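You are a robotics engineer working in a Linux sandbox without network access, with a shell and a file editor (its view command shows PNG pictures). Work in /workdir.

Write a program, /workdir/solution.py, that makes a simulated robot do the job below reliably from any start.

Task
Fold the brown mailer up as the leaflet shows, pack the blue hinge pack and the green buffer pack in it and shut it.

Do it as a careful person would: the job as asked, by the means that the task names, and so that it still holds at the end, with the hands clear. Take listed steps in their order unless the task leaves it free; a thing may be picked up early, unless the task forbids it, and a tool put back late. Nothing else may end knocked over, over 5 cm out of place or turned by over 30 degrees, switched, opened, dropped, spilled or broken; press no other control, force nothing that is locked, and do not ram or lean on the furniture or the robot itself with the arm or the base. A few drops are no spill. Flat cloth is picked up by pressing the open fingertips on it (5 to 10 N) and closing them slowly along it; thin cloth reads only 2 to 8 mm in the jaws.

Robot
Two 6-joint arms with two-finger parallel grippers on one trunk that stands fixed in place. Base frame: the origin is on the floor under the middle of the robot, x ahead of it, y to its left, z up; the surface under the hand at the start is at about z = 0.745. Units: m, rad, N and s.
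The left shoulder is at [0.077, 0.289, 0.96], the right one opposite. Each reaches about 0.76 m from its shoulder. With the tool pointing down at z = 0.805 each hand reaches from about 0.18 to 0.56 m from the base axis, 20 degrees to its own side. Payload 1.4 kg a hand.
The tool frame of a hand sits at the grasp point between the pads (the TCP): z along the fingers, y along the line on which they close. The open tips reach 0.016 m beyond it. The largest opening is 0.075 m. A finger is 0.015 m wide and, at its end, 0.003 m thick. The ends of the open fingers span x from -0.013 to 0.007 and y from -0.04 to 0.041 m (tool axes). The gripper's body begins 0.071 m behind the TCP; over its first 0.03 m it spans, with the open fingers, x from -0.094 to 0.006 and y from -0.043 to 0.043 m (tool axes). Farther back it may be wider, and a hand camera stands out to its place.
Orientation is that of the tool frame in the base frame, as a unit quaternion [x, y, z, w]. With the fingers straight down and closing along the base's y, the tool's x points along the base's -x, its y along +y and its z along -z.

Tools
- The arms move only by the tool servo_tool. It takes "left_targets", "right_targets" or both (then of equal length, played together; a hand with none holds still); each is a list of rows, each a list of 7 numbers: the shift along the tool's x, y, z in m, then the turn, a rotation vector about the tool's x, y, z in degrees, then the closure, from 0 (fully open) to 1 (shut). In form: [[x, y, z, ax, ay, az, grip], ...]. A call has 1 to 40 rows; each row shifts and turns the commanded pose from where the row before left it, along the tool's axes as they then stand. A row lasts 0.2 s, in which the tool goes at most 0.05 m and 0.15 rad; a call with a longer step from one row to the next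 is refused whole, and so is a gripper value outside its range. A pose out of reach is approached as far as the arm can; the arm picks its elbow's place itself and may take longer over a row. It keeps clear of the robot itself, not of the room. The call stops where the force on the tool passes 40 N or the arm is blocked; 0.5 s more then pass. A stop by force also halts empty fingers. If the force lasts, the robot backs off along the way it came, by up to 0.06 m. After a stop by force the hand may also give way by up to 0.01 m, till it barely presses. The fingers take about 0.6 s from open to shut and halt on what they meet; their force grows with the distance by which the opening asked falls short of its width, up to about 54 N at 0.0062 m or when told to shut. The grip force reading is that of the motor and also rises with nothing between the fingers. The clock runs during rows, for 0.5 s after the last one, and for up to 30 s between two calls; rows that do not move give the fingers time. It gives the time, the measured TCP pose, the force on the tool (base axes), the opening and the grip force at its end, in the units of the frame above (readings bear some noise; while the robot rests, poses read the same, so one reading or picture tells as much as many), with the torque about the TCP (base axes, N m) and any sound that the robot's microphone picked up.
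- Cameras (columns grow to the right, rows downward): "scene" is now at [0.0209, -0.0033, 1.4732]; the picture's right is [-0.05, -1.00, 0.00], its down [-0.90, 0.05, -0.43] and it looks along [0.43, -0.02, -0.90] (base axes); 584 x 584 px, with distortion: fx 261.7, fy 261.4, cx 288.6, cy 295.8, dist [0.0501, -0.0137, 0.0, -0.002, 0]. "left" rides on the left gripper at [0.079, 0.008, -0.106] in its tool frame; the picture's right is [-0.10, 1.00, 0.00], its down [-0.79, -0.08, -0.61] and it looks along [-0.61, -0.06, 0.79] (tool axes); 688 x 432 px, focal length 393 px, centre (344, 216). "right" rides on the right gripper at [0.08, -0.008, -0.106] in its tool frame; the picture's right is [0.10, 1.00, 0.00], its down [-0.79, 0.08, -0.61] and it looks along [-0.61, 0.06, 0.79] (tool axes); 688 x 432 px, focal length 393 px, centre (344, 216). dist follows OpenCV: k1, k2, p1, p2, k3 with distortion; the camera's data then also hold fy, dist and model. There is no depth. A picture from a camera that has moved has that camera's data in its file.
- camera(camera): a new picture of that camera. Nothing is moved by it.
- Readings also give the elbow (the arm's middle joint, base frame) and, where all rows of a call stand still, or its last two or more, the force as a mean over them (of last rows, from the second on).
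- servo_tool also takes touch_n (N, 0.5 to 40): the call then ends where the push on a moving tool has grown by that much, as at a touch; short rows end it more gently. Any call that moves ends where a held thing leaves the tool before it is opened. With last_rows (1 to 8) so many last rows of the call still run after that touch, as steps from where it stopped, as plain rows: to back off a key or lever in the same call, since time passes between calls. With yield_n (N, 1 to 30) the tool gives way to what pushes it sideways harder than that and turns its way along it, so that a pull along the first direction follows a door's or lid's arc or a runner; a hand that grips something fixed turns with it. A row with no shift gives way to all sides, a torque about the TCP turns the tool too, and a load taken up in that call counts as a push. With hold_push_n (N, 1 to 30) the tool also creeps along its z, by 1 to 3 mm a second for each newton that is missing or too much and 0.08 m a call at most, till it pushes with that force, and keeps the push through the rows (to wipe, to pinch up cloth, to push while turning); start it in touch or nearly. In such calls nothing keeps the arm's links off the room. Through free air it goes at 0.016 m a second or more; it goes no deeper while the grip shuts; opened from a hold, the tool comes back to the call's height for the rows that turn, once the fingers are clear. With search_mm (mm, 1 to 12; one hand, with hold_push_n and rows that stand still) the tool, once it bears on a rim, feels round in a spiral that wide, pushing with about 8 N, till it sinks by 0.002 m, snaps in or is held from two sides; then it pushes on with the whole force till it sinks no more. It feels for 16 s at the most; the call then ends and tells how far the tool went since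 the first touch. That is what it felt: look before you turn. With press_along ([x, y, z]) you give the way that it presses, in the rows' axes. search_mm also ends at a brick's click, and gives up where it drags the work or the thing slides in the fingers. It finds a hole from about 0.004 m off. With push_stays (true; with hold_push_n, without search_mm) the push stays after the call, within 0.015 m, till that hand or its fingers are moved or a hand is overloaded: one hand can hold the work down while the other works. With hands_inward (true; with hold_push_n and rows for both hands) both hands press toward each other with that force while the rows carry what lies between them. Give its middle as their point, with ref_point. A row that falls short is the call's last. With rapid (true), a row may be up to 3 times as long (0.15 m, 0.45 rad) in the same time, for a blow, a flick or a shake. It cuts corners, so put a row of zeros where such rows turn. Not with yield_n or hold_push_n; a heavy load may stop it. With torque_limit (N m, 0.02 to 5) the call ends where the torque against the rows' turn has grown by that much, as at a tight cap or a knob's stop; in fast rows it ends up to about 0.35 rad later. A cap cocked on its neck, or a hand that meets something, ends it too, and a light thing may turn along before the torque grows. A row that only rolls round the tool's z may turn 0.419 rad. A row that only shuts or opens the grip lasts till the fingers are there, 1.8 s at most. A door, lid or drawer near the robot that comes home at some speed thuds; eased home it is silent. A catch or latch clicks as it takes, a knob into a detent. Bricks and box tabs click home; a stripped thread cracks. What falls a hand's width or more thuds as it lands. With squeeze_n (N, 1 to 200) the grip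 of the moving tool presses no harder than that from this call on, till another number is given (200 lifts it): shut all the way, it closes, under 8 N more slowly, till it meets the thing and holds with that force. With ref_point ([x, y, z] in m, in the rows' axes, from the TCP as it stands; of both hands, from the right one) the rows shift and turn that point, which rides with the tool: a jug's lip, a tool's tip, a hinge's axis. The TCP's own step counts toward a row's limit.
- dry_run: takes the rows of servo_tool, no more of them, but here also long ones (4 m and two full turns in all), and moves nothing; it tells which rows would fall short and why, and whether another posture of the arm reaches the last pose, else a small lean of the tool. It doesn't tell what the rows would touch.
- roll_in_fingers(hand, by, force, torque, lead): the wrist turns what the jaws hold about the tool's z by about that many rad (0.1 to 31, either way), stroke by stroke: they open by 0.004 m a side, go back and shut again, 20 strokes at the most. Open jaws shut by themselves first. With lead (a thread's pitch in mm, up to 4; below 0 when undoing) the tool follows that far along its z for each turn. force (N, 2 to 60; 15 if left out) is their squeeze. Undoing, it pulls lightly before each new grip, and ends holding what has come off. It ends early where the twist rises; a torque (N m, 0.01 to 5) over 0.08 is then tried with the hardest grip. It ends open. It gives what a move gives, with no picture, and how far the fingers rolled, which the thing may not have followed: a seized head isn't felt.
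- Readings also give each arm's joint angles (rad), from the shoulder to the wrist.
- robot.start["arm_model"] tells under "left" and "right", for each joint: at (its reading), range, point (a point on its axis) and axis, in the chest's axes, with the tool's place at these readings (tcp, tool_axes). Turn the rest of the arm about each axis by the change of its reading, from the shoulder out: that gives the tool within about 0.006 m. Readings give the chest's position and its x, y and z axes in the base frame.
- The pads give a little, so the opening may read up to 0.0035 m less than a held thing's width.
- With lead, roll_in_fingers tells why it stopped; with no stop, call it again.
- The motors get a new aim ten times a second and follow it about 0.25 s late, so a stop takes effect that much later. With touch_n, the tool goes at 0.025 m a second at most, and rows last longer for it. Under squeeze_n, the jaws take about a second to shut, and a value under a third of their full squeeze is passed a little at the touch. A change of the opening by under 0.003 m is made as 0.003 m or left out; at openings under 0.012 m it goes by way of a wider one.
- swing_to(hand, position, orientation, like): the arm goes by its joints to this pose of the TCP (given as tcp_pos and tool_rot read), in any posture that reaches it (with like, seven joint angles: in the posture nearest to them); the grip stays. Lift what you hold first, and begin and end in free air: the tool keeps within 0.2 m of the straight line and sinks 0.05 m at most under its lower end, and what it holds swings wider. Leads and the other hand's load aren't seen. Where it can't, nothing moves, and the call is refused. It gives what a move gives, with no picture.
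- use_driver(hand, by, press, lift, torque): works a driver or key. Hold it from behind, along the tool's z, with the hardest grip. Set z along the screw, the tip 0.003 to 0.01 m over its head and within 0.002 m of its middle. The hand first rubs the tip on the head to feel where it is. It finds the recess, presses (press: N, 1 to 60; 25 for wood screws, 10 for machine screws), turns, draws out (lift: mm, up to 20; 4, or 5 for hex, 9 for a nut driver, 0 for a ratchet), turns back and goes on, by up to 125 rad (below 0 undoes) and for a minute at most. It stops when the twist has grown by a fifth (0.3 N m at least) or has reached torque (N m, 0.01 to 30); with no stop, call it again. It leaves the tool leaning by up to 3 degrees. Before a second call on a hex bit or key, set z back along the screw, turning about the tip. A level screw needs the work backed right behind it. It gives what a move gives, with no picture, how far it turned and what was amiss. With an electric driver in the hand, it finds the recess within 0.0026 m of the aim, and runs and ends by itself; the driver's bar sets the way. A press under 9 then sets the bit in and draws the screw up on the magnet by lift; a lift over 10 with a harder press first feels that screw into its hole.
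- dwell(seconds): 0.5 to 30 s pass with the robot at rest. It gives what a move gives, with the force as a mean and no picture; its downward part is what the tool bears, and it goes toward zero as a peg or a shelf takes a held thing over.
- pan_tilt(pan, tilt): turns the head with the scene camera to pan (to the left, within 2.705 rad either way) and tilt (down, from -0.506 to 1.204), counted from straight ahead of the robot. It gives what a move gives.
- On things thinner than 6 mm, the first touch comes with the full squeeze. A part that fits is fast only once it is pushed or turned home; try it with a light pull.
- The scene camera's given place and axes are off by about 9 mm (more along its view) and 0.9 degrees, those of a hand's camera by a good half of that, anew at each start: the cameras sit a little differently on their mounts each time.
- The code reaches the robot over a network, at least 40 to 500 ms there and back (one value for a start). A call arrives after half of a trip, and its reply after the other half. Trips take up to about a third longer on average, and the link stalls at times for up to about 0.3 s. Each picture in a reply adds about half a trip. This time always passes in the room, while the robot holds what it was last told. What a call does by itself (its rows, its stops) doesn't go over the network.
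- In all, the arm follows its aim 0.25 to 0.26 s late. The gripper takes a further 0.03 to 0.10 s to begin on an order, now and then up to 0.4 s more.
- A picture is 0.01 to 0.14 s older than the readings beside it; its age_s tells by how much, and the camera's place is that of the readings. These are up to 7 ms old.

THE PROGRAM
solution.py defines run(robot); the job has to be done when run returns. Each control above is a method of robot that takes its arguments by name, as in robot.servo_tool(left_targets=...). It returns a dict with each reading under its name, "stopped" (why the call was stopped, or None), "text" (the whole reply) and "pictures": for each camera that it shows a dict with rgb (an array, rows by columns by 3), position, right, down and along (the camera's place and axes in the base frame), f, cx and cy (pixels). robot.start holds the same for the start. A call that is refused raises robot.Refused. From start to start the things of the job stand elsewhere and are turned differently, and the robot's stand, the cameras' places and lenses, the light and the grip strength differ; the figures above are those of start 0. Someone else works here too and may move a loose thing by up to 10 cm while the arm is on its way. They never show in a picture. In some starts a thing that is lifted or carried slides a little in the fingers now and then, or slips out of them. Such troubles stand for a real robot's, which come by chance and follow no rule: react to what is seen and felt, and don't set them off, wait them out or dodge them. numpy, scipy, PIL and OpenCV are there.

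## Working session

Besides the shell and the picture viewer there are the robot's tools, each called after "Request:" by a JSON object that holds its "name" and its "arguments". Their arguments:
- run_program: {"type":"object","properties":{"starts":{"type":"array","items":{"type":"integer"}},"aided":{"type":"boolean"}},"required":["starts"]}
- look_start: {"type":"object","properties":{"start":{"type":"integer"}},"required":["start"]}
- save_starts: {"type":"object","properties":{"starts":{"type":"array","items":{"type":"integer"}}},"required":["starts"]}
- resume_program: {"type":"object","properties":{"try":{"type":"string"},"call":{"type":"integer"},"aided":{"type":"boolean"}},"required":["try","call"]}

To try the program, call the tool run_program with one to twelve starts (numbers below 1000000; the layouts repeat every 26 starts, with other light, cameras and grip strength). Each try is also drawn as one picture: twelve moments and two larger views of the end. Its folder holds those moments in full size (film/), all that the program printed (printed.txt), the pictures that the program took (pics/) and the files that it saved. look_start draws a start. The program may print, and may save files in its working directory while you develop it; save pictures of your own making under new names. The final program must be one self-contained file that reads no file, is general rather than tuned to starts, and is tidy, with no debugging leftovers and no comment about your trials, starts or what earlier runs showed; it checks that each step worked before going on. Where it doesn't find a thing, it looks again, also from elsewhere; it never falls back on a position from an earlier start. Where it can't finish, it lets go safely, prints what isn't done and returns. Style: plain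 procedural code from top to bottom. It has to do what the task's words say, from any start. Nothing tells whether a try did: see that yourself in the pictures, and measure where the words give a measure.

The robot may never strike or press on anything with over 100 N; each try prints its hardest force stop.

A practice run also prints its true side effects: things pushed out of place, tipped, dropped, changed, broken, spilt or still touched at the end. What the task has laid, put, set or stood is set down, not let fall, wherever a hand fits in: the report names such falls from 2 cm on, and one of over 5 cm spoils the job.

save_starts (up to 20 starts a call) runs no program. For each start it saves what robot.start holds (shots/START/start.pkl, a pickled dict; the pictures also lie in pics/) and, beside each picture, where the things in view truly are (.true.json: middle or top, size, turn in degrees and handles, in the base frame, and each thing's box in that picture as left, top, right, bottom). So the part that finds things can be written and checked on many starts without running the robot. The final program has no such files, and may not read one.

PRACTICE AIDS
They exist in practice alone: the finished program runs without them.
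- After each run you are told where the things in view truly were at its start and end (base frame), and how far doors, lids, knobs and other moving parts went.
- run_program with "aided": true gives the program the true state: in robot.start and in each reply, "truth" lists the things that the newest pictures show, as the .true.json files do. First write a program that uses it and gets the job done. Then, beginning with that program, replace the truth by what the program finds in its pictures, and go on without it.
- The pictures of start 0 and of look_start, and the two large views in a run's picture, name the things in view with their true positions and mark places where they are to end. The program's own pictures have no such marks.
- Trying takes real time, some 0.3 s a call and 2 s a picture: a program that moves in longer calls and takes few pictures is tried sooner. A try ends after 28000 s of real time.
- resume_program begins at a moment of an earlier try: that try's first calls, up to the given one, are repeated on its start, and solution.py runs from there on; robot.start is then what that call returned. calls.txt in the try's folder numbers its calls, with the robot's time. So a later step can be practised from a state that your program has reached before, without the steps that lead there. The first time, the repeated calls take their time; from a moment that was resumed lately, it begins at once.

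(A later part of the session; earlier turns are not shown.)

```bash
cd /workdir; cat src/b_see.py src/c_packs_see.py
```

```text
# ------------------------------------------------------------------------------------- the cameras

def look(camera):
    """A new picture with its camera's lens and true place. The table's brightness is about 1."""
    picture = S.robot.camera(camera=camera)['pictures'][camera]
    colour = cv2.GaussianBlur(picture['rgb'].astype('float32'), (0, 0), 0.7)
    colour /= np.percentile(colour.mean(2), 80)
    axes = np.column_stack([picture['right'], picture['down'], picture['along']])
    view = SimpleNamespace(
        camera=camera, colour=colour, light=colour.mean(2), warm=colour[..., 0] - colour[..., 2],
        position=np.array(picture['position']) * 1000, axes=Rotation.from_matrix(axes).as_matrix(),
        lens=np.array([[picture['f'], 0, picture['cx']], [0, picture.get('fy', picture['f']), picture['cy']],
                       [0, 0, 1]], float), distortion=np.array(picture.get('dist', np.zeros(5)), float),
        clutter=np.zeros(colour.shape[:2], bool))
    if camera in HANDS:
        arm = S.arm[camera]
        if arm.mount is None:
            tool = Rotation.from_quat(S.reply[f'{camera}_tool_rot']).as_matrix()
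            offset = view.position - np.array(S.reply[f'{camera}_tcp_pos']) * 1000
            arm.mount = (tool.T @ offset - [0, 0, TIP], tool.T @ view.axes)
        view.joints = settled_joints(camera)
        view.position, view.axes = hand_camera(camera, view.joints, arm.errors)
    elif S.scene:
        view.position, view.axes, view.clutter = S.scene.position, S.scene.axes, S.scene.clutter
    return view


def camera_mount(hand, errors):
    position, axes = S.arm[hand].mount
    return position + errors[12:15], rotation(errors[15:18]) @ axes


def hand_camera(hand, joints, errors):
    position, tool, _ = forward(hand, joints + joint_errors(errors, joints))
    offset, axes = camera_mount(hand, errors)
    return position + tool @ offset, tool @ axes


def placed(view, position, axes):
    """The same view with its camera in another place."""
    return SimpleNamespace(**dict(vars(view), position=position, axes=axes))


def project(view, points):
    """Pixels of points; those that the lens cannot see are put far outside the picture."""
    seen = (points - view.position) @ view.axes
    depth = np.where(seen[..., 2] > 20, seen[..., 2], np.nan)
    x, y = seen[..., 0] / depth, seen[..., 1] / depth
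    k1, k2, p1, p2, k3 = view.distortion
    r2 = x * x + y * y
    radial = np.where(r2 < 3, 1 + k1 * r2 + k2 * r2 ** 2 + k3 * r2 ** 3, np.nan)
    bent = np.stack([x * radial + 2 * p1 * x * y + p2 * (r2 + 2 * x * x),
                     y * radial + 2 * p2 * x * y + p1 * (r2 + 2 * y * y)], axis=-1)
    return np.nan_to_num(bent * np.diag(view.lens)[:2] + view.lens[:2, 2], nan=-999)


def rays_of(view, pixels):
    flat = cv2.undistortPoints(np.array(pixels, float).reshape(-1, 1, 2), view.lens, view.distortion)
    return np.c_[flat[:, 0], np.ones(len(flat))] @ view.axes.T


def pick(image, pixels):
    return cv2.remap(image, pixels.astype('float32'), None, cv2.INTER_LINEAR)


def grown(mask, pixels):
    """A mask made wider, or narrower, by so many pixels."""
    change = cv2.dilate if pixels > 0 else cv2.erode
    return change(mask.astype('uint8'), np.ones((2 * abs(pixels) + 1,) * 2, 'uint8')) > 0


def shows_card(view, box, pixels):
    """For each pixel, whether a panel of the mailer lies on its ray."""
    rays, hit = rays_of(view, pixels), np.zeros(len(pixels), bool)
    for axes, origin, (normals, limits) in zip(*panel_frames(box), PANEL_SIDES):
        start, runs = (view.position - origin) @ axes, rays @ axes
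        depth = (np.copysign(1.5, start[2]) - start[2]) / (runs[:, 2] + 1e-12)
        hit |= (depth > 0) & ((start[:2] + depth[:, None] * runs[:, :2]) @ normals.T < limits + 0.01).all(1)
    return hit


def edge_points(view, box):
    """Points on the edges of the panels' faces that look at the camera, and the edges' directions."""
    axes, origins = (part[EDGE_PANEL] for part in panel_frames(box))
    points, faces = np.einsum('nij,nj->ni', axes, EDGE_POINT) + origins, axes[:, :, 2]
    points += 1.5 * faces * np.sign(np.sum((view.position - points) * faces, axis=1))[:, None]
    return points, np.cross(np.einsum('nij,nj->ni', axes, EDGE_NORMAL), faces)


def rim(view, box, margin):
    """The edge points on the mailer's outline in a picture: indices, pixels and outward normals."""
    points, directions = edge_points(view, box)
    pixels = project(view, points)
    runs = project(view, points + directions) - pixels
    lengths = np.linalg.norm(runs, axis=1)
    normals = runs[:, ::-1] * [1, -1] / (lengths[:, None] + 1e-9)
    normals[shows_card(view, box, pixels + 0.8 * normals)] *= -1
    free = (lengths > 0.1) & (pixels > 6).all(1) & (pixels < np.array(view.light.shape[::-1]) - 7).all(1)
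    for distance in (-2, -0.8, 0.8, margin):
        free &= shows_card(view, box, pixels + distance * normals) == (distance < 0)
    return np.flatnonzero(free), pixels[free], normals[free]


def robust_step(slopes, shifts, scale, spread, towards=0):
    """The change of some parameters that best explains shifts of edges, heedless of outliers."""
    step = np.zeros(len(spread))
    for _ in range(10):
        weighted = slopes / (1 + ((shifts - slopes @ step) / max(0.5, scale)) ** 2)[:, None]
        information = slopes.T @ weighted
        step = np.linalg.solve(information + np.diag(1 / spread ** 2), weighted.T @ shifts + towards / spread ** 2)
    return step, information, np.sum(np.abs(shifts - slopes @ step) < 1)


# ---------------------------------------------------------------- measuring the arms by the blank

# Where a hand stands to picture the blank (x from the robot, y from the blank), and how it points.
LOOKS = [((320, 110, 170), (0, 0, 0)), ((350, 50, 100), (0, 0, -30)), ((340, 130, 130), (-90, 30, 0)),
         ((370, 170, 160), (0, 0, -90)), ((430, 130, 120), (-90, 15, -100)), ((320, 100, 100), (-90, 15, -70)),
         ((360, 20, 150), (-60, 25, -20)), ((420, 170, 90), (-90, 45, -30)), ((380, 200, 120), (0, 25, -60)),
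         ((340, 70, 140), (0, 10, 20))]
BLANK = flat_blank(0, 0, 0, 0)


def match_blank(view, box, reach, turn):
    """How well, and where near a place, the flat blank fits the picture laid out on the table."""
    grid = np.arange(-350 - reach, 351 + reach, 4.0)
    x, y = np.meshgrid(grid + box['x'], grid + box['y'], indexing='ij')
    pixels = project(view, np.stack([x, y, np.full_like(x, box['z'] + 3)], axis=-1))
    light = pick(view.light, pixels)
    lit, warmth = light > 0.45, pick(view.warm, pixels) / np.maximum(light, 0.45)
    require(lit.any(), f'the {view.camera} camera does not see the table')
    low, high = np.percentile(warmth[lit], (15, 90))
    card = ((np.clip((warmth - low) / (high - low + 1e-6), 0, 1) - 0.5) * lit).astype('float32')
    matches = []
    for yaw in box['yaw'] + np.arange(-turn, turn + 0.1, 1.5):
        shape = np.zeros((176, 176), 'uint8')
        for *_, outline in PANELS.values():
            corners = np.array(outline) @ rot_z(yaw)[:2, :2].T + 350
            cv2.fillPoly(shape, [np.int32(corners[:, ::-1] * 4)], 1, shift=4)
        scores = cv2.matchTemplate(card, np.float32(2.0 * shape - grown(shape, 8)), cv2.TM_CCORR) / shape.sum()
        row, column = np.unravel_index(scores.argmax(), scores.shape)
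        matches.append((scores.max(), box['x'] + 4 * row - reach, box['y'] + 4 * column - reach, yaw))
    score, x, y, yaw = max(matches)
    return score, flat_blank(x, y, box['z'], yaw)


def seen_from(box, position, axes):
    box_axes, origin = frame_of(box)
    return box_axes.T @ (position - origin), box_axes.T @ axes


def blank_edges(view, reach):
    """The blank's outline in a picture, with the shift from each point to the edge that is seen."""
    indices, pixels, normals = rim(view, BLANK, np.clip(reach, 3, 8))
    if len(indices) == 0:
        return indices, pixels, normals, np.zeros(0)
    steps = np.arange(-reach - 7, reach + 7.1, 0.5)
    across = pixels[:, None] + normals[:, None] * steps[:, None]
    warm, lit = pick(view.warm, across), pick(view.light, across) > 0.45
    drop = (warm[:, 12:-16] - warm[:, 16:-12]) * (lit[:, 22:-6] | lit[:, 28:]) * lit[:, :-28]
    best = drop.argmax(1)
    before, peak, after = (drop[np.arange(len(best)), np.clip(best, 1, drop.shape[1] - 2) + k] for k in (-1, 0, 1))
    shifts = steps[14 + best] + np.clip((after - before) / np.maximum(2 * peak - before - after, 1e-6), -1, 1) / 4
    found = drop.max(1) > 0.05
    return indices[found], pixels[found], normals[found], shifts[found]


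def sight_blank(view):
    """The view with its camera placed in the blank's frame by the blank's edges, or None."""
    view = placed(view, *seen_from(S.box, view.position, view.axes))
    view = placed(view, *seen_from(match_blank(view, BLANK, 60, 7.5)[1], view.position, view.axes))
    for reach in (24, 16, 10, 6, 4, 3):
        indices, pixels, normals, shifts = blank_edges(view, reach)
        if len(indices) < 40:
            return None
        points = edge_points(view, BLANK)[0][indices]
        nudged = [placed(view, view.position + d[:3], rotation(d[3:]) @ view.axes) for d in np.eye(6) / 100]
        slopes = np.column_stack([np.sum((project(v, points) - pixels) * normals, axis=1) * 100 for v in nudged])
        step, information, fitting = robust_step(slopes, shifts, reach / 6, vec(10, 10, 10, 3, 3, 3))
        view = placed(view, view.position + step[:3], rotation(step[3:]) @ view.axes)
    view.covariance = 4 * np.linalg.inv(information + 1e-4 * np.eye(6))
    return view if fitting > max(40, 0.6 * len(indices)) else None


def fingertip_pixels(view, errors):
    """Where the open fingertips belong in a hand camera's picture."""
    half = OPEN / 2 + 1.2
    return project(placed(view, *camera_mount(view.camera, errors)), np.array([[4, -half, 0], [4, half, 0]]))


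def find_fingertips(views):
    """The tops of the two dark shapes that stay put in a hand camera's pictures."""
    light, tips = np.percentile([view.light for view in views], 85, axis=0), []
    for left, top in np.int32(fingertip_pixels(views[0], np.zeros(18)) - [65, 70]):
        window = cv2.resize(np.float32(light[top:top + 150, left:left + 130]), None, fx=4, fy=4)
        dark = window < (np.percentile(window, 3) + np.median(window[:80])) / 2
        labels = cv2.connectedComponents(dark.astype('uint8'))[1]
        require(labels[-1].any(), 'a fingertip is not in sight')
        rows, columns = np.nonzero(labels == np.bincount(labels[-1][labels[-1] > 0]).argmax())
        tips.append((left + (columns[rows < rows.min() + 10].mean() + 0.5) / 4 - 0.5, top + rows.min() / 4 - 0.5))
    return np.array(tips)


def adjust(sightings, fingertips, rough):
    """Finds the errors of both arms and the blank's place that explain the hand cameras' pictures."""
    spread = np.r_[np.tile([1.5] * 3 + [3] * 3 + [0.7] * 6 + [4] * 3 + [0.7] * 3, 2), 10, 10, 0.7, 1.5]
    prior = np.r_[np.zeros(36), rough['x'], rough['y'], TABLE, rough['yaw']]
    weights = []
    for view in sightings:
        jacobian = forward(view.camera, view.joints)[2] * np.radians(0.07) * np.repeat([1, 57.3], 3)[:, None]
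        covariance = view.covariance + jacobian @ jacobian.T + np.diag(np.repeat([0.3, 0.04], 3) ** 2)
        weights.append(np.linalg.cholesky(np.linalg.inv(covariance)).T)

    def misfit(values):
        errors, parts = dict(left=values[:18], right=values[18:36]), [(values - prior) / spread]
        for view, weight in zip(sightings, weights):
            position, axes = seen_from(flat_blank(*values[36:]), *hand_camera(view.camera, view.joints, errors[view.camera]))
            miss = weight @ np.r_[view.position - position, rotation_vector(view.axes @ axes.T)]
            parts.append(miss / (1 + miss @ miss / 30) ** 0.25 if len(sightings) > 6 else miss)
        parts += [(fingertip_pixels(view, errors[view.camera]) - tips).ravel() / 0.7 for view, tips in fingertips]
        return np.concatenate(parts)

    values = np.r_[S.arm['left'].errors, S.arm['right'].errors, [S.box[key] for key in ('x', 'y', 'z', 'yaw')]]
    result = least_squares(misfit, values, x_scale=spread, max_nfev=8)
    S.arm['left'].errors, S.arm['right'].errors = result.x[:18], result.x[18:36]
    S.box = flat_blank(*result.x[36:])
    return result.fun[40:].std()


def find_blank():
    """The flat blank's rough place, looked for with the head turned several ways if need be."""
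    pan, tilt = S.robot.start['head pan, tilt']
    for turn, nod in ((0, 0), (0.3, -0.15), (-0.3, -0.15)):
        S.reply = S.robot.pan_tilt(pan=pan + turn, tilt=tilt + nod)
        score, box = match_blank(look('scene'), flat_blank(380, 20, TABLE, 0), 200, 21)
        if score > 0.3:
            return box
    raise RuntimeError('the flat mailer is not to be seen')


def calibrate():
    """The arms lie some degrees off their readings; the blank serves as a gauge to measure that."""
    S.scene = None
    for hand in HANDS:
        park(hand)
    S.box = rough = find_blank()
    sightings, fingertips = [], []
    for hand in HANDS:
        views = []
        for (x, y, z), attitude in LOOKS:
            go(hand, at((x - rough['x'], y, z), pointing(*attitude), OPEN))
            views.append(look(hand))
            sightings += filter(None, [sight_blank(views[-1])])
            if len(views) in (1, 3):
                adjust(sightings, fingertips, rough)
        park(hand)
        require(sum(view.camera == hand for view in sightings) >= 6, f'the {hand} camera sees too little')
        fingertips.append((views[0], find_fingertips(views)))
    misfit = adjust(sightings, fingertips, rough)
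    view = look('scene')
    now = match_blank(view, rough, 120, 9)[1]
    require(np.hypot(now['x'] - rough['x'], now['y'] - rough['y']) < 7, 'the mailer has been moved')
    require(misfit < 2, 'the pictures of the blank do not agree')
    view = sight_blank(view)
    require(view, 'the edges of the blank are not to be seen')
    for camera in (*HANDS, 'scene'):
        learn_tones(next(sighting for sighting in sightings + [view] if sighting.camera == camera))
    axes, origin = frame_of(S.box)
    S.scene = SimpleNamespace(position=origin + axes @ view.position, axes=axes @ view.axes,
                              clutter=grown((brownness(view) > 0.35) & ~grown(silhouette(view, BLANK), 3), 1))
    S.lead = 'left' if S.box['y'] < 0 else 'right'


# ---------------------------------------------------------------- following the mailer as it folds

def silhouette(view, box):
    mask = np.zeros(view.light.shape, 'uint8')
    for axes, origin, (*_, outline) in zip(*panel_frames(box), PANELS.values()):
        corners = project(view, np.array(outline) @ axes[:, :2].T + origin)
        cv2.fillPoly(mask, [np.int32(np.round(corners * 16))], 1, shift=4)
    return mask > 0


def learn_tones(sighting):
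    """Notes how warm the colours of the table and of the card are to a camera."""
    card, lit = silhouette(sighting, BLANK), sighting.light > 0.45
    warmth = sighting.warm / np.maximum(sighting.light, 0.1)
    S.tones[sighting.camera] = [np.median(warmth[part & lit]) for part in (grown(card, 12) & ~grown(card, 3), grown(card, -2))]


def brownness(view):
    """About 0 on the table and 1 on card."""
    table, card = S.tones[view.camera]
    return (view.warm - table * view.light) / np.maximum(view.light, 0.2) / (card - table)


def evidence(view):
    """Above 0 where a pixel speaks for card, below 0 where it speaks against it."""
    return np.float32(np.clip(brownness(view) * 1.25, 0, 1) - 0.5) * ~view.clutter


def match_mailer(view, box, reach, turn):
    """The mailer's state, shifted and turned to where its silhouette fits the picture best."""
    field, middle = np.pad(evidence(view), reach), vec(box['x'], box['y'], box['z'] + 50)
    scale = (project(view, middle + np.eye(3)[:2]) - project(view, middle)).T
    matches = []
    for yaw in box['yaw'] + np.arange(-turn, turn + 0.1, 3):
        mask = np.uint8(silhouette(view, dict(box, yaw=yaw)))
        left, top, width, height = cv2.boundingRect(mask)
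        scores = cv2.matchTemplate(field[top:top + height + 2 * reach, left:left + width + 2 * reach],
                                   np.float32(mask[top:top + height, left:left + width]), cv2.TM_CCORR)
        row, column = np.unravel_index(scores.argmax(), scores.shape)
        matches.append((scores.max(), *np.linalg.solve(scale, vec(column - reach, row - reach)), yaw))
    _, x, y, yaw = max(matches)
    return dict(box, x=box['x'] + x, y=box['y'] + y, yaw=yaw)


def fit_mailer(view, box, slack):
    """Fits the mailer's place and the creases that have slack; also gives the share of edges that fit."""
    prior, slack = box, dict(slack, x=30, y=30, yaw=10)
    brown, warm = np.float32(brownness(view)), np.float32(view.warm - S.tones[view.camera][0] * view.light)
    for reach in (6, 5, 4, 3, 2, 2, 2):
        indices, pixels, normals = rim(view, box, 2.5)
        steps = np.arange(-reach - 3, reach + 3.1, 0.25)
        across = pixels[:, None] + normals[:, None] * steps[:, None]
        warmth, card = pick(warm, across), pick(brown, across)
        drop = (warmth[:, 8:-16] - warmth[:, 16:-8]) * (card[:, 24:] < 0.4) * (card[:, :-24] > 0.5)
        found = (drop.max(1) > 0.03) & (pick(np.float32(view.clutter), across).max(1) < 0.5)
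        nudged = [edge_points(view, dict(box, **{name: box[name] + 0.1}))[0][indices] for name in slack]
        slopes = np.column_stack([np.sum((project(view, p) - pixels) * normals, axis=1) * 10 for p in nudged])
        step, _, fitting = robust_step(slopes[found], steps[12 + drop.argmax(1)][found], reach / 3,
                                       vec(*slack.values()), vec(*(prior[name] - box[name] for name in slack)))
        box = dict(box, **{name: box[name] + change for name, change in zip(slack, step)})
    return box, fitting / len(indices)


def likeliest(view, boxes):
    field = evidence(view)
    return max(boxes, key=lambda box: field[silhouette(view, box)].sum())


def survey(*guesses):
    """Parks both hands and finds the mailer anew. Each guess is a way that some creases may now stand.

    Those creases are measured, too, unless the best guess has them exactly flat or exactly square.
    """
    for hand in HANDS:
        park(hand)
    for reach, turn in ((20, 9), (60, 30)):
        view = look('scene')
        box = likeliest(view, [match_mailer(view, dict(S.box, **guess), reach, turn) for guess in guesses or [{}]])
        slack = {name: 6 if 5 < box[name] < 85 and name != 'front' else 2
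                 for name in PANELS if box[name] not in (0, 90)}
        box, share = fit_mailer(view, box, slack)
        if share > 0.45:
            S.box.update({name: box[name] for name in {'x', 'y', 'yaw', 'back'}.union(*guesses)})
            return view
    raise RuntimeError('the mailer does not look as it should')

# ------------------------------------------------------------------------------- finding the packs

def pack_colour(view, name):
    """The pixels that have a pack's colour, judged against the grey of the table beside the mailer."""
    x, y = np.meshgrid(np.arange(260, 560, 10), np.r_[-520:-130:10, 140:530:10])
    table = pick(view.colour, project(view, np.stack([x, y, np.full_like(x, TABLE)], axis=-1)))
    table = table[table.mean(2) > 0.45]
    colour = view.colour / (np.median(table, axis=0) if len(table) else 1)
    channel = PACKS[name][1]
    own, others = colour[..., channel], np.delete(colour, channel, axis=2)
    return (own - others.mean(2) > 0.11 + 0.05 * own) & (own - others.max(2) > 0.07)


def on_level(view, pixels, height):
    """Where the rays of pixels meet a level this high above the table."""
    rays = rays_of(view, pixels)
    return view.position + rays * (S.box['z'] + height - view.position[2]) / np.minimum(rays[:, 2:], -1e-3)


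def find_pack(view, name):
    """The x, y and bearing of a pack that lies flat and in full view on the table, or None."""
    width, length, height = PACKS[name][0]
    corners = np.array([(x * length / 2, y * width / 2, z * height) for x in (-1, 1) for y in (-1, 1) for z in (0, 1)])
    directions = np.array([cos(np.arange(0, 360, 15)), sin(np.arange(0, 360, 15))])
    coloured = pack_colour(view, name)
    count, labels = cv2.connectedComponents(np.uint8(grown(coloured, 4)))
    fits = []
    for label in range(1, count):
        pixels = np.argwhere(coloured & (labels == label))[:, ::-1]
        if len(pixels) < 60:
            continue
        middle, extents = on_level(view, pixels, height).mean(0), (pixels @ directions).max(0)
        if not (200 < middle[0] < 650 and abs(middle[1]) < 650):
            continue
        scale = np.linalg.norm(middle - view.position) / view.lens[0, 0]

        def misfit(place):
            outline = project(view, corners @ rot_z(place[2]).T + [place[0], place[1], S.box['z']])
            return ((outline @ directions).max(0) - extents) * scale - place[3]

        for bearing in (0, 45, 90, 135):
            fit = least_squares(misfit, [*middle[:2], bearing, 0], loss='soft_l1', diff_step=1e-3, max_nfev=30)
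            fits.append(((fit.fun.std() + abs(fit.x[3]) / 3) / (2.6 + 0.6 * scale), *fit.x[:3]))
    return min(fits)[1:] if fits and min(fits)[0] < 1 else None
```

```bash
cd /workdir; cat dev/hooks.py dev/mk.py dev/s.sh dev/v.sh dev/sub.py
```

```text
# ==== development hooks
import pickle, sys, traceback
np.set_printoptions(precision=1,suppress=True,linewidth=200)
D=SimpleNamespace(calls=0,log=open('log.txt','w'),ck=[],ang={},true0=None,blank=None,raw=None,things={},surveys=[],last='')
def log(*a): D.log.write(' '.join(str(x) for x in a)+'\n'); D.log.flush()
def _ab(n):
    w=n.split(); return {'front':'F','back':'B','lid':'Lid','tuck':'Tuck'}.get(n) or w[0][0]+{'front':'fe','back':'be','outer':'O','top':'T','inner':'I','wing':'W'}[w[1]]
_TN={'front wall':'F','back wall':'B','lid':'Lid','tuck flap':'Tuck'}
for _s in HANDS: _TN.update({_s+' '+a:_s[0]+b for a,b in (('front ear','fe'),('back ear','be'),('outer wall','O'),('wall top','T'),('inner wall','I'),('lid wing','W'))})
class Proxy:
    def __init__(s,r): s._r=r; s.start=r.start; s.Refused=r.Refused; s.note(r.start)
    def note(s,r):
        t=r.get('truth')
        if t is None: return
        for x in (t['things'] if isinstance(t,dict) else t):
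            n=x['name'].replace('brown mailer ','')
            if n in _TN and 'now' in x: D.ang[_TN[n]]=x['now']
            if n=='brown mailer': D.raw=(np.array(x['centre'])*1e3,x['yaw']+90,x['tilt'])
            if n in PACKS: D.things[n]=(np.array(x['centre'])*1e3,x['yaw']+90,x['tilt'])
    def __getattr__(s,name):
        def f(**kw):
            D.calls+=1; r=getattr(s._r,name)(**kw); s.note(r)
            extra=[l for l in r['text'].split('\n') if l and not l.startswith(('time_s','left_','right_','left joints','right joints','chest','head pan','stopped','stops so far','pictures','camera'))] if name!='camera' else []
            if r.get('stopped') or extra: log('  !',D.calls,r.get('stopped') or '',extra)
            return r
        return f
def _inbox(t):
    c=rot_z(D.blank[1]-D.true0[1])@(t[0]-D.true0[0])+D.blank[0] if D.true0 else t[0]; a,o=frame_of(S.box); return a.T@(c-o),t[1]-(D.true0[1]-D.blank[1] if D.true0 else 0)-S.box['yaw'],t[2]
def _state(full=False):
    if D.raw is None: return ''
    p,y,t=_inbox(D.raw); now={n:round(a) for n,a in D.ang.items()}; old=D.last or {}
    s='box %s %.0f%s '%(np.round(p).astype(int),y,' TILT %d'%t if t>2 else '')+' '.join('%s=%d'%(n,a) for n,a in sorted(now.items()) if (a if full else abs(a-old.get(n,0))>1))
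    D.last={n:(a if full or abs(a-old.get(n,0))>1 else old.get(n,0)) for n,a in now.items()}; return s
def _caller():
    f=sys._getframe(2)
    while f.f_code.co_name in ('pinch','<genexpr>'): f=f.f_back
    return '%s:%d'%(f.f_code.co_name,f.f_lineno-f.f_code.co_firstlineno)
_go,_wait,_survey,_attempt,_run,_require,_fit,_find,_adjust=go,wait,survey,attempt,run,require,fit_mailer,find_pack,adjust
def go(hand,*way,**kw):
    c=_caller(); _go(hand,*way,**kw); p,R=pose_at(hand,settled_joints(hand)); a=aim(hand); e=p-a.position; w=[x for x in way if x.position is not None]
    short=np.linalg.norm(w[-1].position-a.position) if w else 0
    if c.startswith('park') and np.linalg.norm(e)<4: return
    log('%d t=%.0f %s %s'%(D.calls,S.reply['time_s'],hand[0],c),np.round(p).astype(int),'e',np.round(e).astype(int),'%.0f'%np.linalg.norm(rotation_vector(R@a.tool.T)),'F',np.round(S.reply[hand+'_ft_force']).astype(int),'op %.0f'%opening(hand),'SHORT %.0f'%short if short>2 else '','|',_state())
def wait(seconds):
    _wait(seconds)
    if seconds>1: log('%d   wait %g |'%(D.calls,seconds),_state())
def fit_mailer(view,box,slack):
    b,q=_fit(view,box,slack); m=silhouette(view,b); e=evidence(view); D.q='q=%.2f miss=%d extra=%d'%(q,np.sum((e<0)&grown(m,-1)),np.sum((e>0)&grown(m,20)&~grown(m,1)))
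    if q<=.45: log('  POOR FIT',D.q)
    return b,q
def survey(*g):
    old=dict(S.box); c=_caller()
    try: v=_survey(*g)
    finally: D.surveys.append(dict(call=D.calls,box=old,guesses=g,ang=dict(D.ang)))
    log('%d SURVEY %s at %.0f %.0f %.1f moved %.0f %.0f'%(D.calls,c,S.box['x'],S.box['y'],S.box['yaw'],S.box['x']-old['x'],S.box['y']-old['y']),D.q,' '.join('%s=%.0f'%(_ab(n),S.box[n]) for n in PANELS if S.box[n] not in (0,90)),'\n      TRUE',_state(True))
    return v
def find_pack(view,name):
    r=_find(view,name); t=D.things.get(name)
    log('%d PACK'%D.calls,name,view.camera,r and np.array(r),'true',t and (rot_z(D.blank[1]-D.true0[1])@(t[0]-D.true0[0])+D.blank[0],round((t[1]+D.blank[1]-D.true0[1])%180),t[2])); return r
def adjust(s,f,rough):
    r=_adjust(s,f,rough)
    if len(f)==2:
        log('ADJUST',len(s),'misfit %.2f'%r,{k:round(S.box[k],1) for k in ('x','y','z','yaw')},D.raw,*[(h,S.arm[h].errors) for h in HANDS])
        if D.raw: D.true0=D.raw; D.blank=(frame_of(S.box)[1],S.box['yaw'])
    return r
def require(c,t):
    if not c: log('%d FAILED'%D.calls,t)
    _require(c,t)
def checkpoint(tag):
    D.ck.append(dict(tag=tag,call=D.calls,t=S.reply['time_s'],step=D.step,state=pickle.dumps(({k:v for k,v in vars(S).items() if k not in ('robot','reply')},{k:getattr(D,k) for k in ('ang','true0','blank','raw','things')}))))
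    pickle.dump(dict(ck=D.ck,surveys=D.surveys),open('ck.pkl','wb'))
def attempt(step,*a):
    D.step=[i for i,s in enumerate(_ALL) if s[1:]==(step,*a)][0]; log('== STEP',D.step,step.__name__,*a,'call',D.calls,'t=%.0f'%S.reply['time_s']); checkpoint('step'); r=_attempt(step,*a)
    for n,t in D.things.items():
        if step is pack and n==a[0]: log('   PLACED',*_inbox(t))
    return r
_ALL=list(STEPS); _set_up=set_up
def set_up(robot):
    if RESUME is None: return _set_up(robot)
    ck=pickle.loads(RESUME); assert abs(ck['t']-robot.start['time_s'])<1.5,(ck['t'],robot.start['time_s'])
    s,d=pickle.loads(ck['state']); vars(S).update(s); vars(D).update(d); D.calls=ck['call']; S.robot=robot; S.reply=robot.start
    if 'left_joint angles' not in S.reply: _wait(0.5)
def run(robot):
    STEPS[:]=_ALL[pickle.loads(RESUME)['step'] if RESUME else 0:UNTIL]
    try: _run(Proxy(robot)); log('== END t=%.0f'%S.reply['time_s'],_state(True))
    except BaseException: log(traceback.format_exc()); raise
    finally: checkpoint('end')
_ml=measure_lid
def measure_lid(h):
    r=_ml(h); log('%d LID'%D.calls,r,'true',D.ang.get('Lid')); return r
# mk.py [final] [RUN:step] [until=N] : builds solution.py
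import sys,glob,pickle
s=''.join(open(f).read() for f in sorted(glob.glob('/workdir/src/*.py'))); A=sys.argv[1:]
if 'final' not in A:
    res=None; until=None
    for a in A:
        if a.startswith('until='): until=int(a[6:])
        elif ':' in a:
            run,step=a.split(':'); d=glob.glob('/workdir/runs/%s*'%run); assert len(d)==1,d
            ck=[c for c in pickle.load(open(d[0]+'/ck.pkl','rb'))['ck'] if c['tag']=='step' and c['step']==int(step)][0]; res=pickle.dumps(ck); print('resume',d[0].split('/')[-1],'call',ck['call'],'t',ck['t'])
    s+=open('/workdir/dev/hooks.py').read()+'RESUME=%r\nUNTIL=%r\n'%(res,until)
    s+=''.join(open('/workdir/dev/'+a).read() for a in A if a.endswith('.py'))
compile(s,'solution.py','exec'); open('/workdir/solution.py','w').write(s); print(len(s.split('\n')),'lines')
#!/bin/bash
# s.sh RUN : short summary of each start
for d in /workdir/runs/$1*; do echo "## $(basename $d) flicks $(grep -c 'flick:16' $d/log.txt) $(grep -o 'misfit [0-9.]*' $d/log.txt | tr '\n' ' ')"; awk '/^== STEP/{s=$3} /FAILED|POOR|Traceback|Error|LID|^== END/||(/^  ! /&&!/heard: click, click/){print "  [" s "] " substr($0,1,170)}' $d/log.txt; done
#!/bin/bash
# v.sh RUN_startN from to : log lines of these calls
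awk -v a=$2 -v b=$3 '$1~/^[0-9]+$/{on=($1>=a&&$1<=b)} on' /workdir/runs/$1/log.txt | grep -v -E "let_go|^ +TRUE" | sed 's/\[ */[/g; s/  */ /g; s/ t=[0-9]*//' | cut -c1-${4:-150}
def sub(f,*pairs):
    p='/workdir/src/'+f; s=open(p).read()
    for a,b in zip(pairs[::2],pairs[1::2]):
        assert s.count(a)==1,(s.count(a),a); s=s.replace(a,b)
    open(p,'w').write(s)
def between(f,a,b,new):
    p='/workdir/src/'+f; s=open(p).read(); i=s.index(a); j=s.index(b,i) if b else len(s); open(p,'w').write(s[:i]+new+s[j:])
```

Request:
{"name": "resume_program", "arguments": {"try": "059_start4", "call": 298, "aided": true}}

```text
start 4: the program did not end by itself; ended at 746 s after 32 calls; force stops 0; side effects: spare buffer pack is still touched; picture: runs/061_start4/film.png
truly, at the start (base frame, m): brown mailer middle [0.325, 0.075, 0.746], turned -90.0 degrees; blue hinge pack middle [0.386, 0.435, 0.755], turned -170.0 degrees; brown mailer inside top [0.329, 0.075, 0.748], turned -90.0 degrees; green buffer pack middle [0.31, -0.275, 0.754], turned -87.0 degrees; brown mailer right front ear middle [0.226, -0.06, 0.746], turned to -0.0 degrees (shut 90.0, open 0.0); brown mailer right outer wall middle [0.325, -0.067, 0.746], turned to 0.0 degrees (shut 90.0, open 0.0); brown mailer right wall top middle [0.325, -0.105, 0.746], turned to 0.0 degrees (shut 90.0, open 0.0); brown mailer right inner wall middle [0.325, -0.142, 0.746], turned to 0.0 degrees (shut 90.0, open 0.0); brown mailer front wall middle [0.225, 0.075, 0.746], turned to 0.0 degrees (shut 90.0, open 0.0); brown mailer right back ear middle [0.424, -0.06, 0.746], turned to 0.0 degrees (shut 90.0, open 0.0); brown mailer back wall middle [0.426, 0.075, 0.746], turned to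 -0.0 degrees (shut 90.0, open 0.0); brown mailer right lid wing middle [0.526, -0.048, 0.746], turned to 0.0 degrees (shut 90.0, open 0.0); brown mailer left inner wall middle [0.325, 0.292, 0.746], turned to 0.0 degrees (shut 90.0, open 0.0); brown mailer left front ear middle [0.226, 0.21, 0.746], turned to -0.0 degrees (shut 90.0, open 0.0); brown mailer left outer wall middle [0.325, 0.217, 0.746], turned to 0.0 degrees (shut 90.0, open 0.0); brown mailer lid middle [0.524, 0.075, 0.746], turned to 0.0 degrees (shut 90.0, open 0.0)
truly, at the end (base frame, m): brown mailer middle [0.427, -0.005, 0.746], turned -91.0 degrees; blue hinge pack middle [0.432, 0.03, 0.758], turned -91.0 degrees; brown mailer inside top [0.431, -0.005, 0.748], turned -91.0 degrees; green buffer pack middle [0.407, -0.282, 0.852], turned -91.0 degrees; brown mailer right lid wing middle [0.493, -0.129, 0.881], turned to 0.0 degrees (shut 90.0, open 0.0); brown mailer right wall top middle [0.425, -0.111, 0.815], turned to 87.5 degrees (shut 90.0, open 0.0); brown mailer right outer wall middle [0.425, -0.114, 0.781], turned to 89.6 degrees (shut 90.0, open 0.0); brown mailer right inner wall middle [0.425, -0.107, 0.781], turned to 91.9 degrees (shut 90.0, open 0.0); brown mailer lid middle [0.495, -0.006, 0.879], turned to 0.0 degrees (shut 90.0, open 0.0); brown mailer front wall middle [0.36, -0.004, 0.78], turned to 89.3 degrees (shut 90.0, open 0.0); brown mailer back wall middle [0.493, -0.006, 0.781], turned to 89.3 degrees (shut 90.0, open 0.0); brown mailer tuck flap middle [0.496, -0.007, 0.975], turned to -0.0 degrees (shut 90.0, open 0.0); brown mailer left lid wing middle [0.497, 0.116, 0.881], turned to 0.0 degrees (shut 90.0, open 0.0); brown mailer left wall top middle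 [0.428, 0.1, 0.814], turned to 90.6 degrees (shut 90.0, open 0.0); brown mailer left front ear middle [0.391, 0.1, 0.78], turned to 89.6 degrees (shut 90.0, open 0.0); brown mailer left outer wall middle [0.428, 0.103, 0.781], turned to 89.6 degrees (shut 90.0, open 0.0)
truly, parts that move: brown mailer right front ear turns from 90 (shut) to 0 (open) degrees: -0 at the start, -2.4 to 124.8 on the way, 89.6 at the end; brown mailer right outer wall turns from 90 (shut) to 0 (open) degrees: 0 at the start, -0.2 to 94.8 on the way, 89.6 at the end; brown mailer right wall top turns from 90 (shut) to 0 (open) degrees: 0 at the start, -0.2 to 90 on the way, 87.5 at the end; brown mailer right inner wall turns from 90 (shut) to 0 (open) degrees: 0 at the start, 0 to 112.9 on the way, 91.9 at the end; brown mailer front wall turns from 90 (shut) to 0 (open) degrees: 0 at the start, 0 to 136.3 on the way, 89.3 at the end; brown mailer right back ear turns from 90 (shut) to 0 (open) degrees: 0 at the start, -15.2 to 128.5 on the way, 89.6 at the end; brown mailer back wall turns from 90 (shut) to 0 (open) degrees: -0 at the start, -0 to 142.9 on the way, 89.3 at the end; brown mailer right lid wing turns from 90 (shut) to 0 (open) degrees: 0 at the start, 0 to 0 on the way, 0 at the end
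Traceback (most recent call last):
  File "solution.py", line 1553, in run
    try: _run(Proxy(robot)); log('== END t=%.0f'%S.reply['time_s'],_state(True))
         ~~~~^^^^^^^^^^^^^^
  File "solution.py", line 1464, in run
    trouble = attempt(*step)
  File "solution.py", line 1541, in attempt
    D.step=[i for i,s in enumerate(_ALL) if s[1:]==(step,*a)][0]; log('== STEP',D.step,step.__name__,*a,'call',D.calls,'t=%.0f'%S.reply['time_s']); checkpoint('step'); r=_attempt(step,*a)
                                                                                                                                                                          ~~~~~~~~^^^^^^^^^
  File "solution.py", line 1451, in attempt
    return step(*arguments)
  File "solution.py", line 1577, in pack
    raise KeyboardInterrupt
KeyboardInterrupt
```

```bash
cd /workdir; cat runs/061_start4/log.txt | cut -c1-200; ls runs/061_start4/pics | head -40; dev/v.sh 059_start4 298 345 170
```

```text
== STEP 9 pack green buffer pack -38 call 298 t=708
301 SURVEY search_pack:2 at 417 1 0.3 moved 0 -0 q=0.73 miss=511 extra=0 F=88 B=89 Lid=1 
      TRUE box [ 2 -1  0] -0 B=89 F=89 lI=89 lO=90 lT=91 lbe=90 lfe=90 rI=92 rO=90 rT=88 rbe=90 rfe=90
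301 PACK green buffer pack scene [ 307.8 -271.     3.2] true (array([ 307.5, -271.9,  752.7]), 4, 0)
304 t=714 r look_closely:6 [-143  271   84] e [-2 -2 -1] 0 F [-1  0  1] op 75  | box [ 2 -1  0] -0 
305 PACK green buffer pack right [ 308.5 -274.     4.7] true (array([ 307.5, -271.9,  752.7]), 4, 0)
306 t=716 r take_pack:2 [-112  275   35] e [-2  0 -2] 0 F [1 0 2] op 75  | box [ 2 -1  0] -0 
307 t=717 r take_pack:3 [-114  276    5] e [-4  1 -2] 1 F [0 0 0] op 75  | box [ 2 -1  0] -0 
308 t=720 r take_pack:4 [-115  276    4] e [-5  1 -3] 1 F [1 1 2] op 49  | box [ 2 -1  0] -0 
309 t=722 r pack:6 [-20 280   7] e [-2 -1  0] 0 F [-2  1  2] op 49  | box [ 2 -1  0] -0 
310 t=723 r pack:7 [-20 280   7] e [-2 -1  0] 0 F [-2  0  1] op 75  | box [ 2 -1  0] -0 
311 t=724 r pack:8 [-20 282  90] e [-2  1  3] 0 F [ 0  0 -1] op 75  | box [ 2 -1  0] -0 
312 t=726 r look_closely:6 [-49 282  84] e [ 0  1 -1] 1 F [1 0 0] op 75  | box [ 2 -1  0] -0 
313 PACK green buffer pack right [ 401.9 -280.2  180. ] true (array([ 402.6, -278. ,  752.7]), 0, 0)
314 t=729 r take_pack:2 [-18 280  36] e [-1 -2 -1] 0 F [0 0 1] op 75  | box [ 2 -1  0] -0 
315 t=730 r take_pack:3 [-20 281   4] e [-3  0 -3] 1 F [1 0 1] op 75  | box [ 2 -1  0] -0 
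316 t=732 r take_pack:4 [-20 281   3] e [-4  0 -4] 1 F [-1  0  1] op 49  | box [ 2 -1  0] -0 
(array([ 405., -282.,  755.]), -1.0, 0) 7.1
318 t=733 r pack:12 [-16 282  19] e [0 0 2] 0 F [-1  1 -2] op 49  | box [ 2 -1  0] -0 
(array([ 408., -283.,  761.]), -1.0, 1) 7.6
320 t=734 r pack:12 [-17 280  28] e [-1 -1  1] 0 F [ 0 -1 -2] op 49  | box [ 2 -1  0] -0 
(array([ 408., -282.,  771.]), -1.0, 1) 12.2
322 t=735 r pack:12 [-16 281  50] e [1 0 3] 1 F [ 0  1 -2] op 49  | box [ 2 -1  0] -0 
(array([ 408., -282.,  792.]), -1.0, 1) 12.1
324 t=736 r pack:12 [-17 281  78] e [0 0 1] 1 F [ 0  0 -2] op 49  | box [ 2 -1  0] -0 
(array([ 407., -283.,  820.]), -1.0, 1) 12.8
326 t=738 r pack:12 [-18 281 109] e [-2  0  2] 0 F [-1  0 -1] op 49  | box [ 2 -1  0] -0 
(array([ 406., -283.,  851.]), -1.0, 1) 8.0
328   wait 2 | box [ 2 -1  0] -0 
(array([ 406., -282.,  852.]), -1.0, 1)
329   wait 2 | box [ 2 -1  0] -0 
(array([ 407., -282.,  852.]), -1.0, 1)
330   wait 2 | box [ 2 -1  0] -0 
(array([ 407., -282.,  852.]), -1.0, 1)
Traceback (most recent call last):
  File "solution.py", line 1553, in run
    try: _run(Proxy(robot)); log('== END t=%.0f'%S.reply['time_s'],_state(True))
         ~~~~^^^^^^^^^^^^^^
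  File "solution.py", line 1464, in run
    trouble = attempt(*step)
  File "solution.py", line 1541, in attempt
    D.step=[i for i,s in enumerate(_ALL) if s[1:]==(step,*a)][0]; log('== STEP',D.step,step.__name__,*a,'call',D.calls,'t=%.0f'%S.reply['time_s']); checkpoint('step'); r=_attempt(step,*a)
                                                                                                                                                                          ~~~~~~~~^^^^^^^^^
  File "solution.py", line 1451, in attempt
    return step(*arguments)
  File "solution.py", line 1577, in pack
    raise KeyboardInterrupt
KeyboardInterrupt

344_scene.json
344_scene.png
347_scene.json
347_scene.png
351_right.json
351_right.png
359_right.json
359_right.png
363_right.json
363_right.png
365_right.json
365_right.png
367_right.json
367_right.png
369_right.json
369_right.png
371_right.json
371_right.png
373_right.json
373_right.png
298 SURVEY pack:26 at 417 2 0.2 moved 0 0 q=0.70 miss=512 extra=0 F=88 B=89 Lid=1 
 PLACED [6.4 33.9 12. ] -0.01279981144108211 0
== STEP 9 pack green buffer pack -38 call 298
301 SURVEY pack:5 at 417 1 0.4 moved 0 -1 q=0.73 miss=510 extra=1 F=88 B=89 Lid=1 
304 SURVEY search_pack:2 at 417 1 0.3 moved 0 0 q=0.76 miss=511 extra=0 F=88 B=89 Lid=1 
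304 PACK green buffer pack scene [307.6 -271.1 3.5] true (array([307.5, -271.9, 752.7]), 4, 0)
307 r look_closely:6 [-144 271 85] e [-3 -3 0] 0 F [0 -1 0] op 75 | box [2 -1 0] -0 
308 PACK green buffer pack right [308.9 -274. 4.6] true (array([307.5, -271.9, 752.7]), 4, 0)
309 r take_pack:2 [-109 276 38] e [1 1 1] 0 F [0 1 1] op 75 | box [2 -1 0] -0 
310 r take_pack:3 [-110 277 7] e [0 2 0] 0 F [-1 1 0] op 75 | box [2 -1 0] -0 
311 r take_pack:4 [-110 276 7] e [-1 1 0] 1 F [0 1 3] op 49 | box [2 -1 0] -0 
312 r pack:13 [-20 282 7] e [-1 1 0] 0 F [-2 0 0] op 49 | box [2 -1 0] -0 
313 r pack:14 [-20 282 6] e [-2 1 -1] 0 F [-1 0 0] op 75 | box [2 -1 0] -0 
314 r pack:15 [-17 282 89] e [2 0 2] 0 F [-1 -1 -1] op 75 | box [2 -1 0] -0 
315 r look_closely:6 [-50 283 84] e [-1 2 -1] 1 F [-1 0 1] op 75 | box [2 -1 0] -0 
316 PACK green buffer pack right [398.9 -281. 180.2] true (array([398.7, -279.1, 752.7]), 0, 0)
317 r take_pack:2 [-19 282 36] e [0 0 -1] 0 F [1 1 2] op 75 | box [2 -1 0] -0 
318 r take_pack:3 [-22 283 7] e [-2 0 0] 1 F [0 0 1] op 75 | box [2 -1 0] -0 
319 r take_pack:4 [-22 282 7] e [-2 0 0] 1 F [-1 -1 1] op 49 | box [2 -1 0] -0 
 ! 320 stopped in row 6 (right hand): the held thing left the tool; the commanded pose is now the measured one []
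322 r pack:19 [4 39 102] e [0 1 -3] 0 F [-1 -2 0] op 0 | box [2 -1 0] -0 
322 FAILED the green buffer pack is not in the jaws
333 SURVEY pack:5 at 418 2 0.2 moved 1 0 q=0.69 miss=513 extra=0 F=88 B=89 Lid=1 
336 SURVEY search_pack:2 at 418 2 0.1 moved 0 0 q=0.68 miss=507 extra=0 F=88 B=89 Lid=1 
336 PACK green buffer pack scene [398.8 -279.1 -0.6] true (array([398.7, -280.1, 752.7]), 179, 0)
339 r look_closely:6 [-50 282 84] e [0 1 -1] 0 F [-1 1 1] op 75 | box [1 -1 0] 0 
340 PACK green buffer pack right [398.2 -283.2 178.9] true (array([398.7, -280.1, 752.7]), 179, 0)
341 r take_pack:2 [-21 284 37] e [-1 -1 0] 0 F [0 -1 1] op 75 | box [1 -1 0] 0 
342 r take_pack:3 [-23 284 5] e [-3 -1 -2] 0 F [-1 0 2] op 75 | box [1 -1 0] 0 
343 r take_pack:4 [-23 285 5] e [-3 0 -2] 0 F [-1 0 2] op 49 | box [1 -1 0] 0 
 ! 344 stopped in row 9 (right hand): the held thing left the tool; the commanded pose is now the measured one []
```

```bash
cd /workdir; grep -h -B3 -A14 "held thing left" runs/059_start8/log.txt runs/059_start14/log.txt | grep -v -E "let_go|TRUE" | cut -c1-170; grep -l "held thing left" runs/*/log.txt; grep -c "PLACED" runs/*/log.txt | grep -v ":0"
```

```text
184 t=481 l crease_strip:1 [-5 84 54] e [ 9 -6 12] 2 F [-2  2  4] op 47  | box [ 1 -5  0] -0 lI=41 lT=66
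185   wait 10 | box [ 1 -5  0] -0 F=85
186 t=496 r unclamp_ears:2 [  2 202 171] e [2 2 1] 0 F [ 0 -1  0] op 24  | box [ 1 -5  0] -0 B=91 Lid=-2 lT=68 rbe=64
  ! 188 stopped in row 12 (left hand): the held thing left the tool; the commanded pose is now the measured one []
190 t=506 l roll_in_strip:3 [-8 96 20] e [ 6 -7  6] 2 F [ 0 -1  2] op 10  | box [ 0 -8  0] -0 B=86 lI=110
191 t=507 l roll_in_strip:7 [-8 96 20] e [ 6 -7  6] 2 F [ 0 -2  5] op 8  | box [ 0 -9  3] -0 lI=113
193 t=511 l roll_in_strip:9 [-15 107  26] e [-1  3 -2] 1 F [ 0 -1 -2] op 8  | box [-7  3  5] -0 
194 t=512 l roll_in_strip:10 [-15 108  27] e [-1  4 -1] 1 F [ 1  0 -1] op 9  | box [-6  5  6] -0 
195 t=514 l roll_in_strip:11 [-21 112  13] e [-7  8 -2] 2 F [-2  2 22] op 9  | box [-9  6  0] -0 lI=106 lT=75
196   wait 2 | box [-9  6  0] -0 lI=102 lT=79
197 t=518 l roll_in_strip:13 [-20 112  11] e [1 0 1] 0 F [ 1 -2 -1] op 9  | box [-11   8   1] -0 
198 t=520 l roll_in_strip:16 [-13 107  25] e [1 3 1] 0 F [ 1 -1 -1] op 16  | box [-10   6   1] -0 
199 t=522 l roll_in_strip:7 [-13 107  25] e [1 2 1] 0 F [-1  1  0] op 8  | box [-10   3   1] -0 
201 t=524 l roll_in_strip:9 [-15 107  27] e [-1  2 -1] 0 F [ 0  0 -2] op 8  | box [-11   4   2] -0 
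202 t=526 l roll_in_strip:10 [-14 108  27] e [ 0  3 -1] 1 F [ 0  0 -1] op 9  | box [-11   4   2] -0 
  ! 203  ['heard: click, click']
203 t=528 l roll_in_strip:11 [-19 110  15] e [-5  5  0] 1 F [ 0  2 22] op 9  | box [-12   3   0] 1 lI=100 lW=-1
204   wait 2 | box [-12   3   0] 1 F=87
--
330 t=809 r take_pack:2 [-44 312  36] e [ 0  1 -1] 0 F [0 1 1] op 75  | box [0 0 0] -0 
331 t=810 r take_pack:3 [-46 311   4] e [-1  1 -3] 1 F [1 0 1] op 75  | box [0 0 0] -0 
332 t=813 r take_pack:4 [-46 312   4] e [-1  1 -3] 0 F [-1 -1  0] op 49  | box [0 0 0] -0 
  ! 333 stopped in row 9 (right hand): the held thing left the tool; the commanded pose is now the measured one ['heard: thud']
335 t=820 r pack:19 [  5  36 105] e [ 1 -2  0] 0 F [0 0 0] op 0  | box [0 0 0] -0 
335 FAILED the green buffer pack is not in the jaws
346 SURVEY pack:5 at 422 1 -1.4 moved -0 0 q=0.90 miss=554 extra=0 F=88 B=89 Lid=1 
349 SURVEY search_pack:2 at 422 0 -1.2 moved 0 -0 q=0.90 miss=552 extra=1 F=88 B=89 Lid=1 
349 PACK green buffer pack scene [ 376.5 -279.2   -5.3] true (array([ 375. , -280.2,  752.5]), 174, 0)
352 t=842 r look_closely:6 [-71 280  85] e [-1  2  0] 0 F [ 1 -1  1] op 74  | box [0 0 0] -0 
--
330 t=758 r take_pack:2 [  8 240  36] e [-2  1 -1] 0 F [0 0 0] op 75  | box [ 0 -1  0] 0 
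331 t=759 r take_pack:3 [  7 241   7] e [-2  2  0] 1 F [0 0 1] op 75  | box [ 0 -1  0] 0 
332 t=762 r take_pack:4 [  7 241   7] e [-2  2  0] 1 F [0 1 1] op 49  | box [ 0 -1  0] 0 
  ! 333 stopped in row 6 (right hand): the held thing left the tool; the commanded pose is now the measured one []
335 t=767 r pack:19 [  4  39 105] e [0 1 0] 0 F [0 0 0] op 0  | box [ 0 -1  0] 0 
335 FAILED the green buffer pack is not in the jaws
346 SURVEY pack:5 at 417 2 -0.1 moved -0 0 q=0.87 miss=581 extra=0 F=88 B=89 Lid=1 
349 SURVEY search_pack:2 at 418 2 -0.0 moved 0 -0 q=0.87 miss=582 extra=0 F=88 B=89 Lid=1 
349 PACK green buffer pack scene [ 430.3 -234.3    6.8] true (array([ 428.8, -235.9,  752.6]), 4, 0)
352 t=787 r look_closely:6 [-17 240  85] e [0 0 0] 0 F [ 0 -1  1] op 75  | box [ 0 -1  0] 0 
runs/022_start2/log.txt
runs/025_start2/log.txt
runs/033_start2/log.txt
runs/035_start2/log.txt
runs/038_start2/log.txt
runs/039_start2/log.txt
runs/043_start2/log.txt
runs/048_start2/log.txt
runs/048_start5/log.txt
runs/054_start7/log.txt
runs/059_start10/log.txt
runs/059_start14/log.txt
runs/059_start3/log.txt
runs/059_start4/log.txt
runs/059_start8/log.txt
runs/054_start2/log.txt:2
runs/054_start7/log.txt:2
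runs/055_start0/log.txt:2
runs/055_start1/log.txt:2
runs/055_start12/log.txt:2
runs/055_start13/log.txt:2
runs/055_start5/log.txt:2
runs/055_start6/log.txt:2
runs/059_start10/log.txt:2
runs/059_start11/log.txt:2
runs/059_start14/log.txt:2
runs/059_start3/log.txt:2
runs/059_start4/log.txt:2
runs/059_start8/log.txt:2
runs/059_start9/log.txt:2
```

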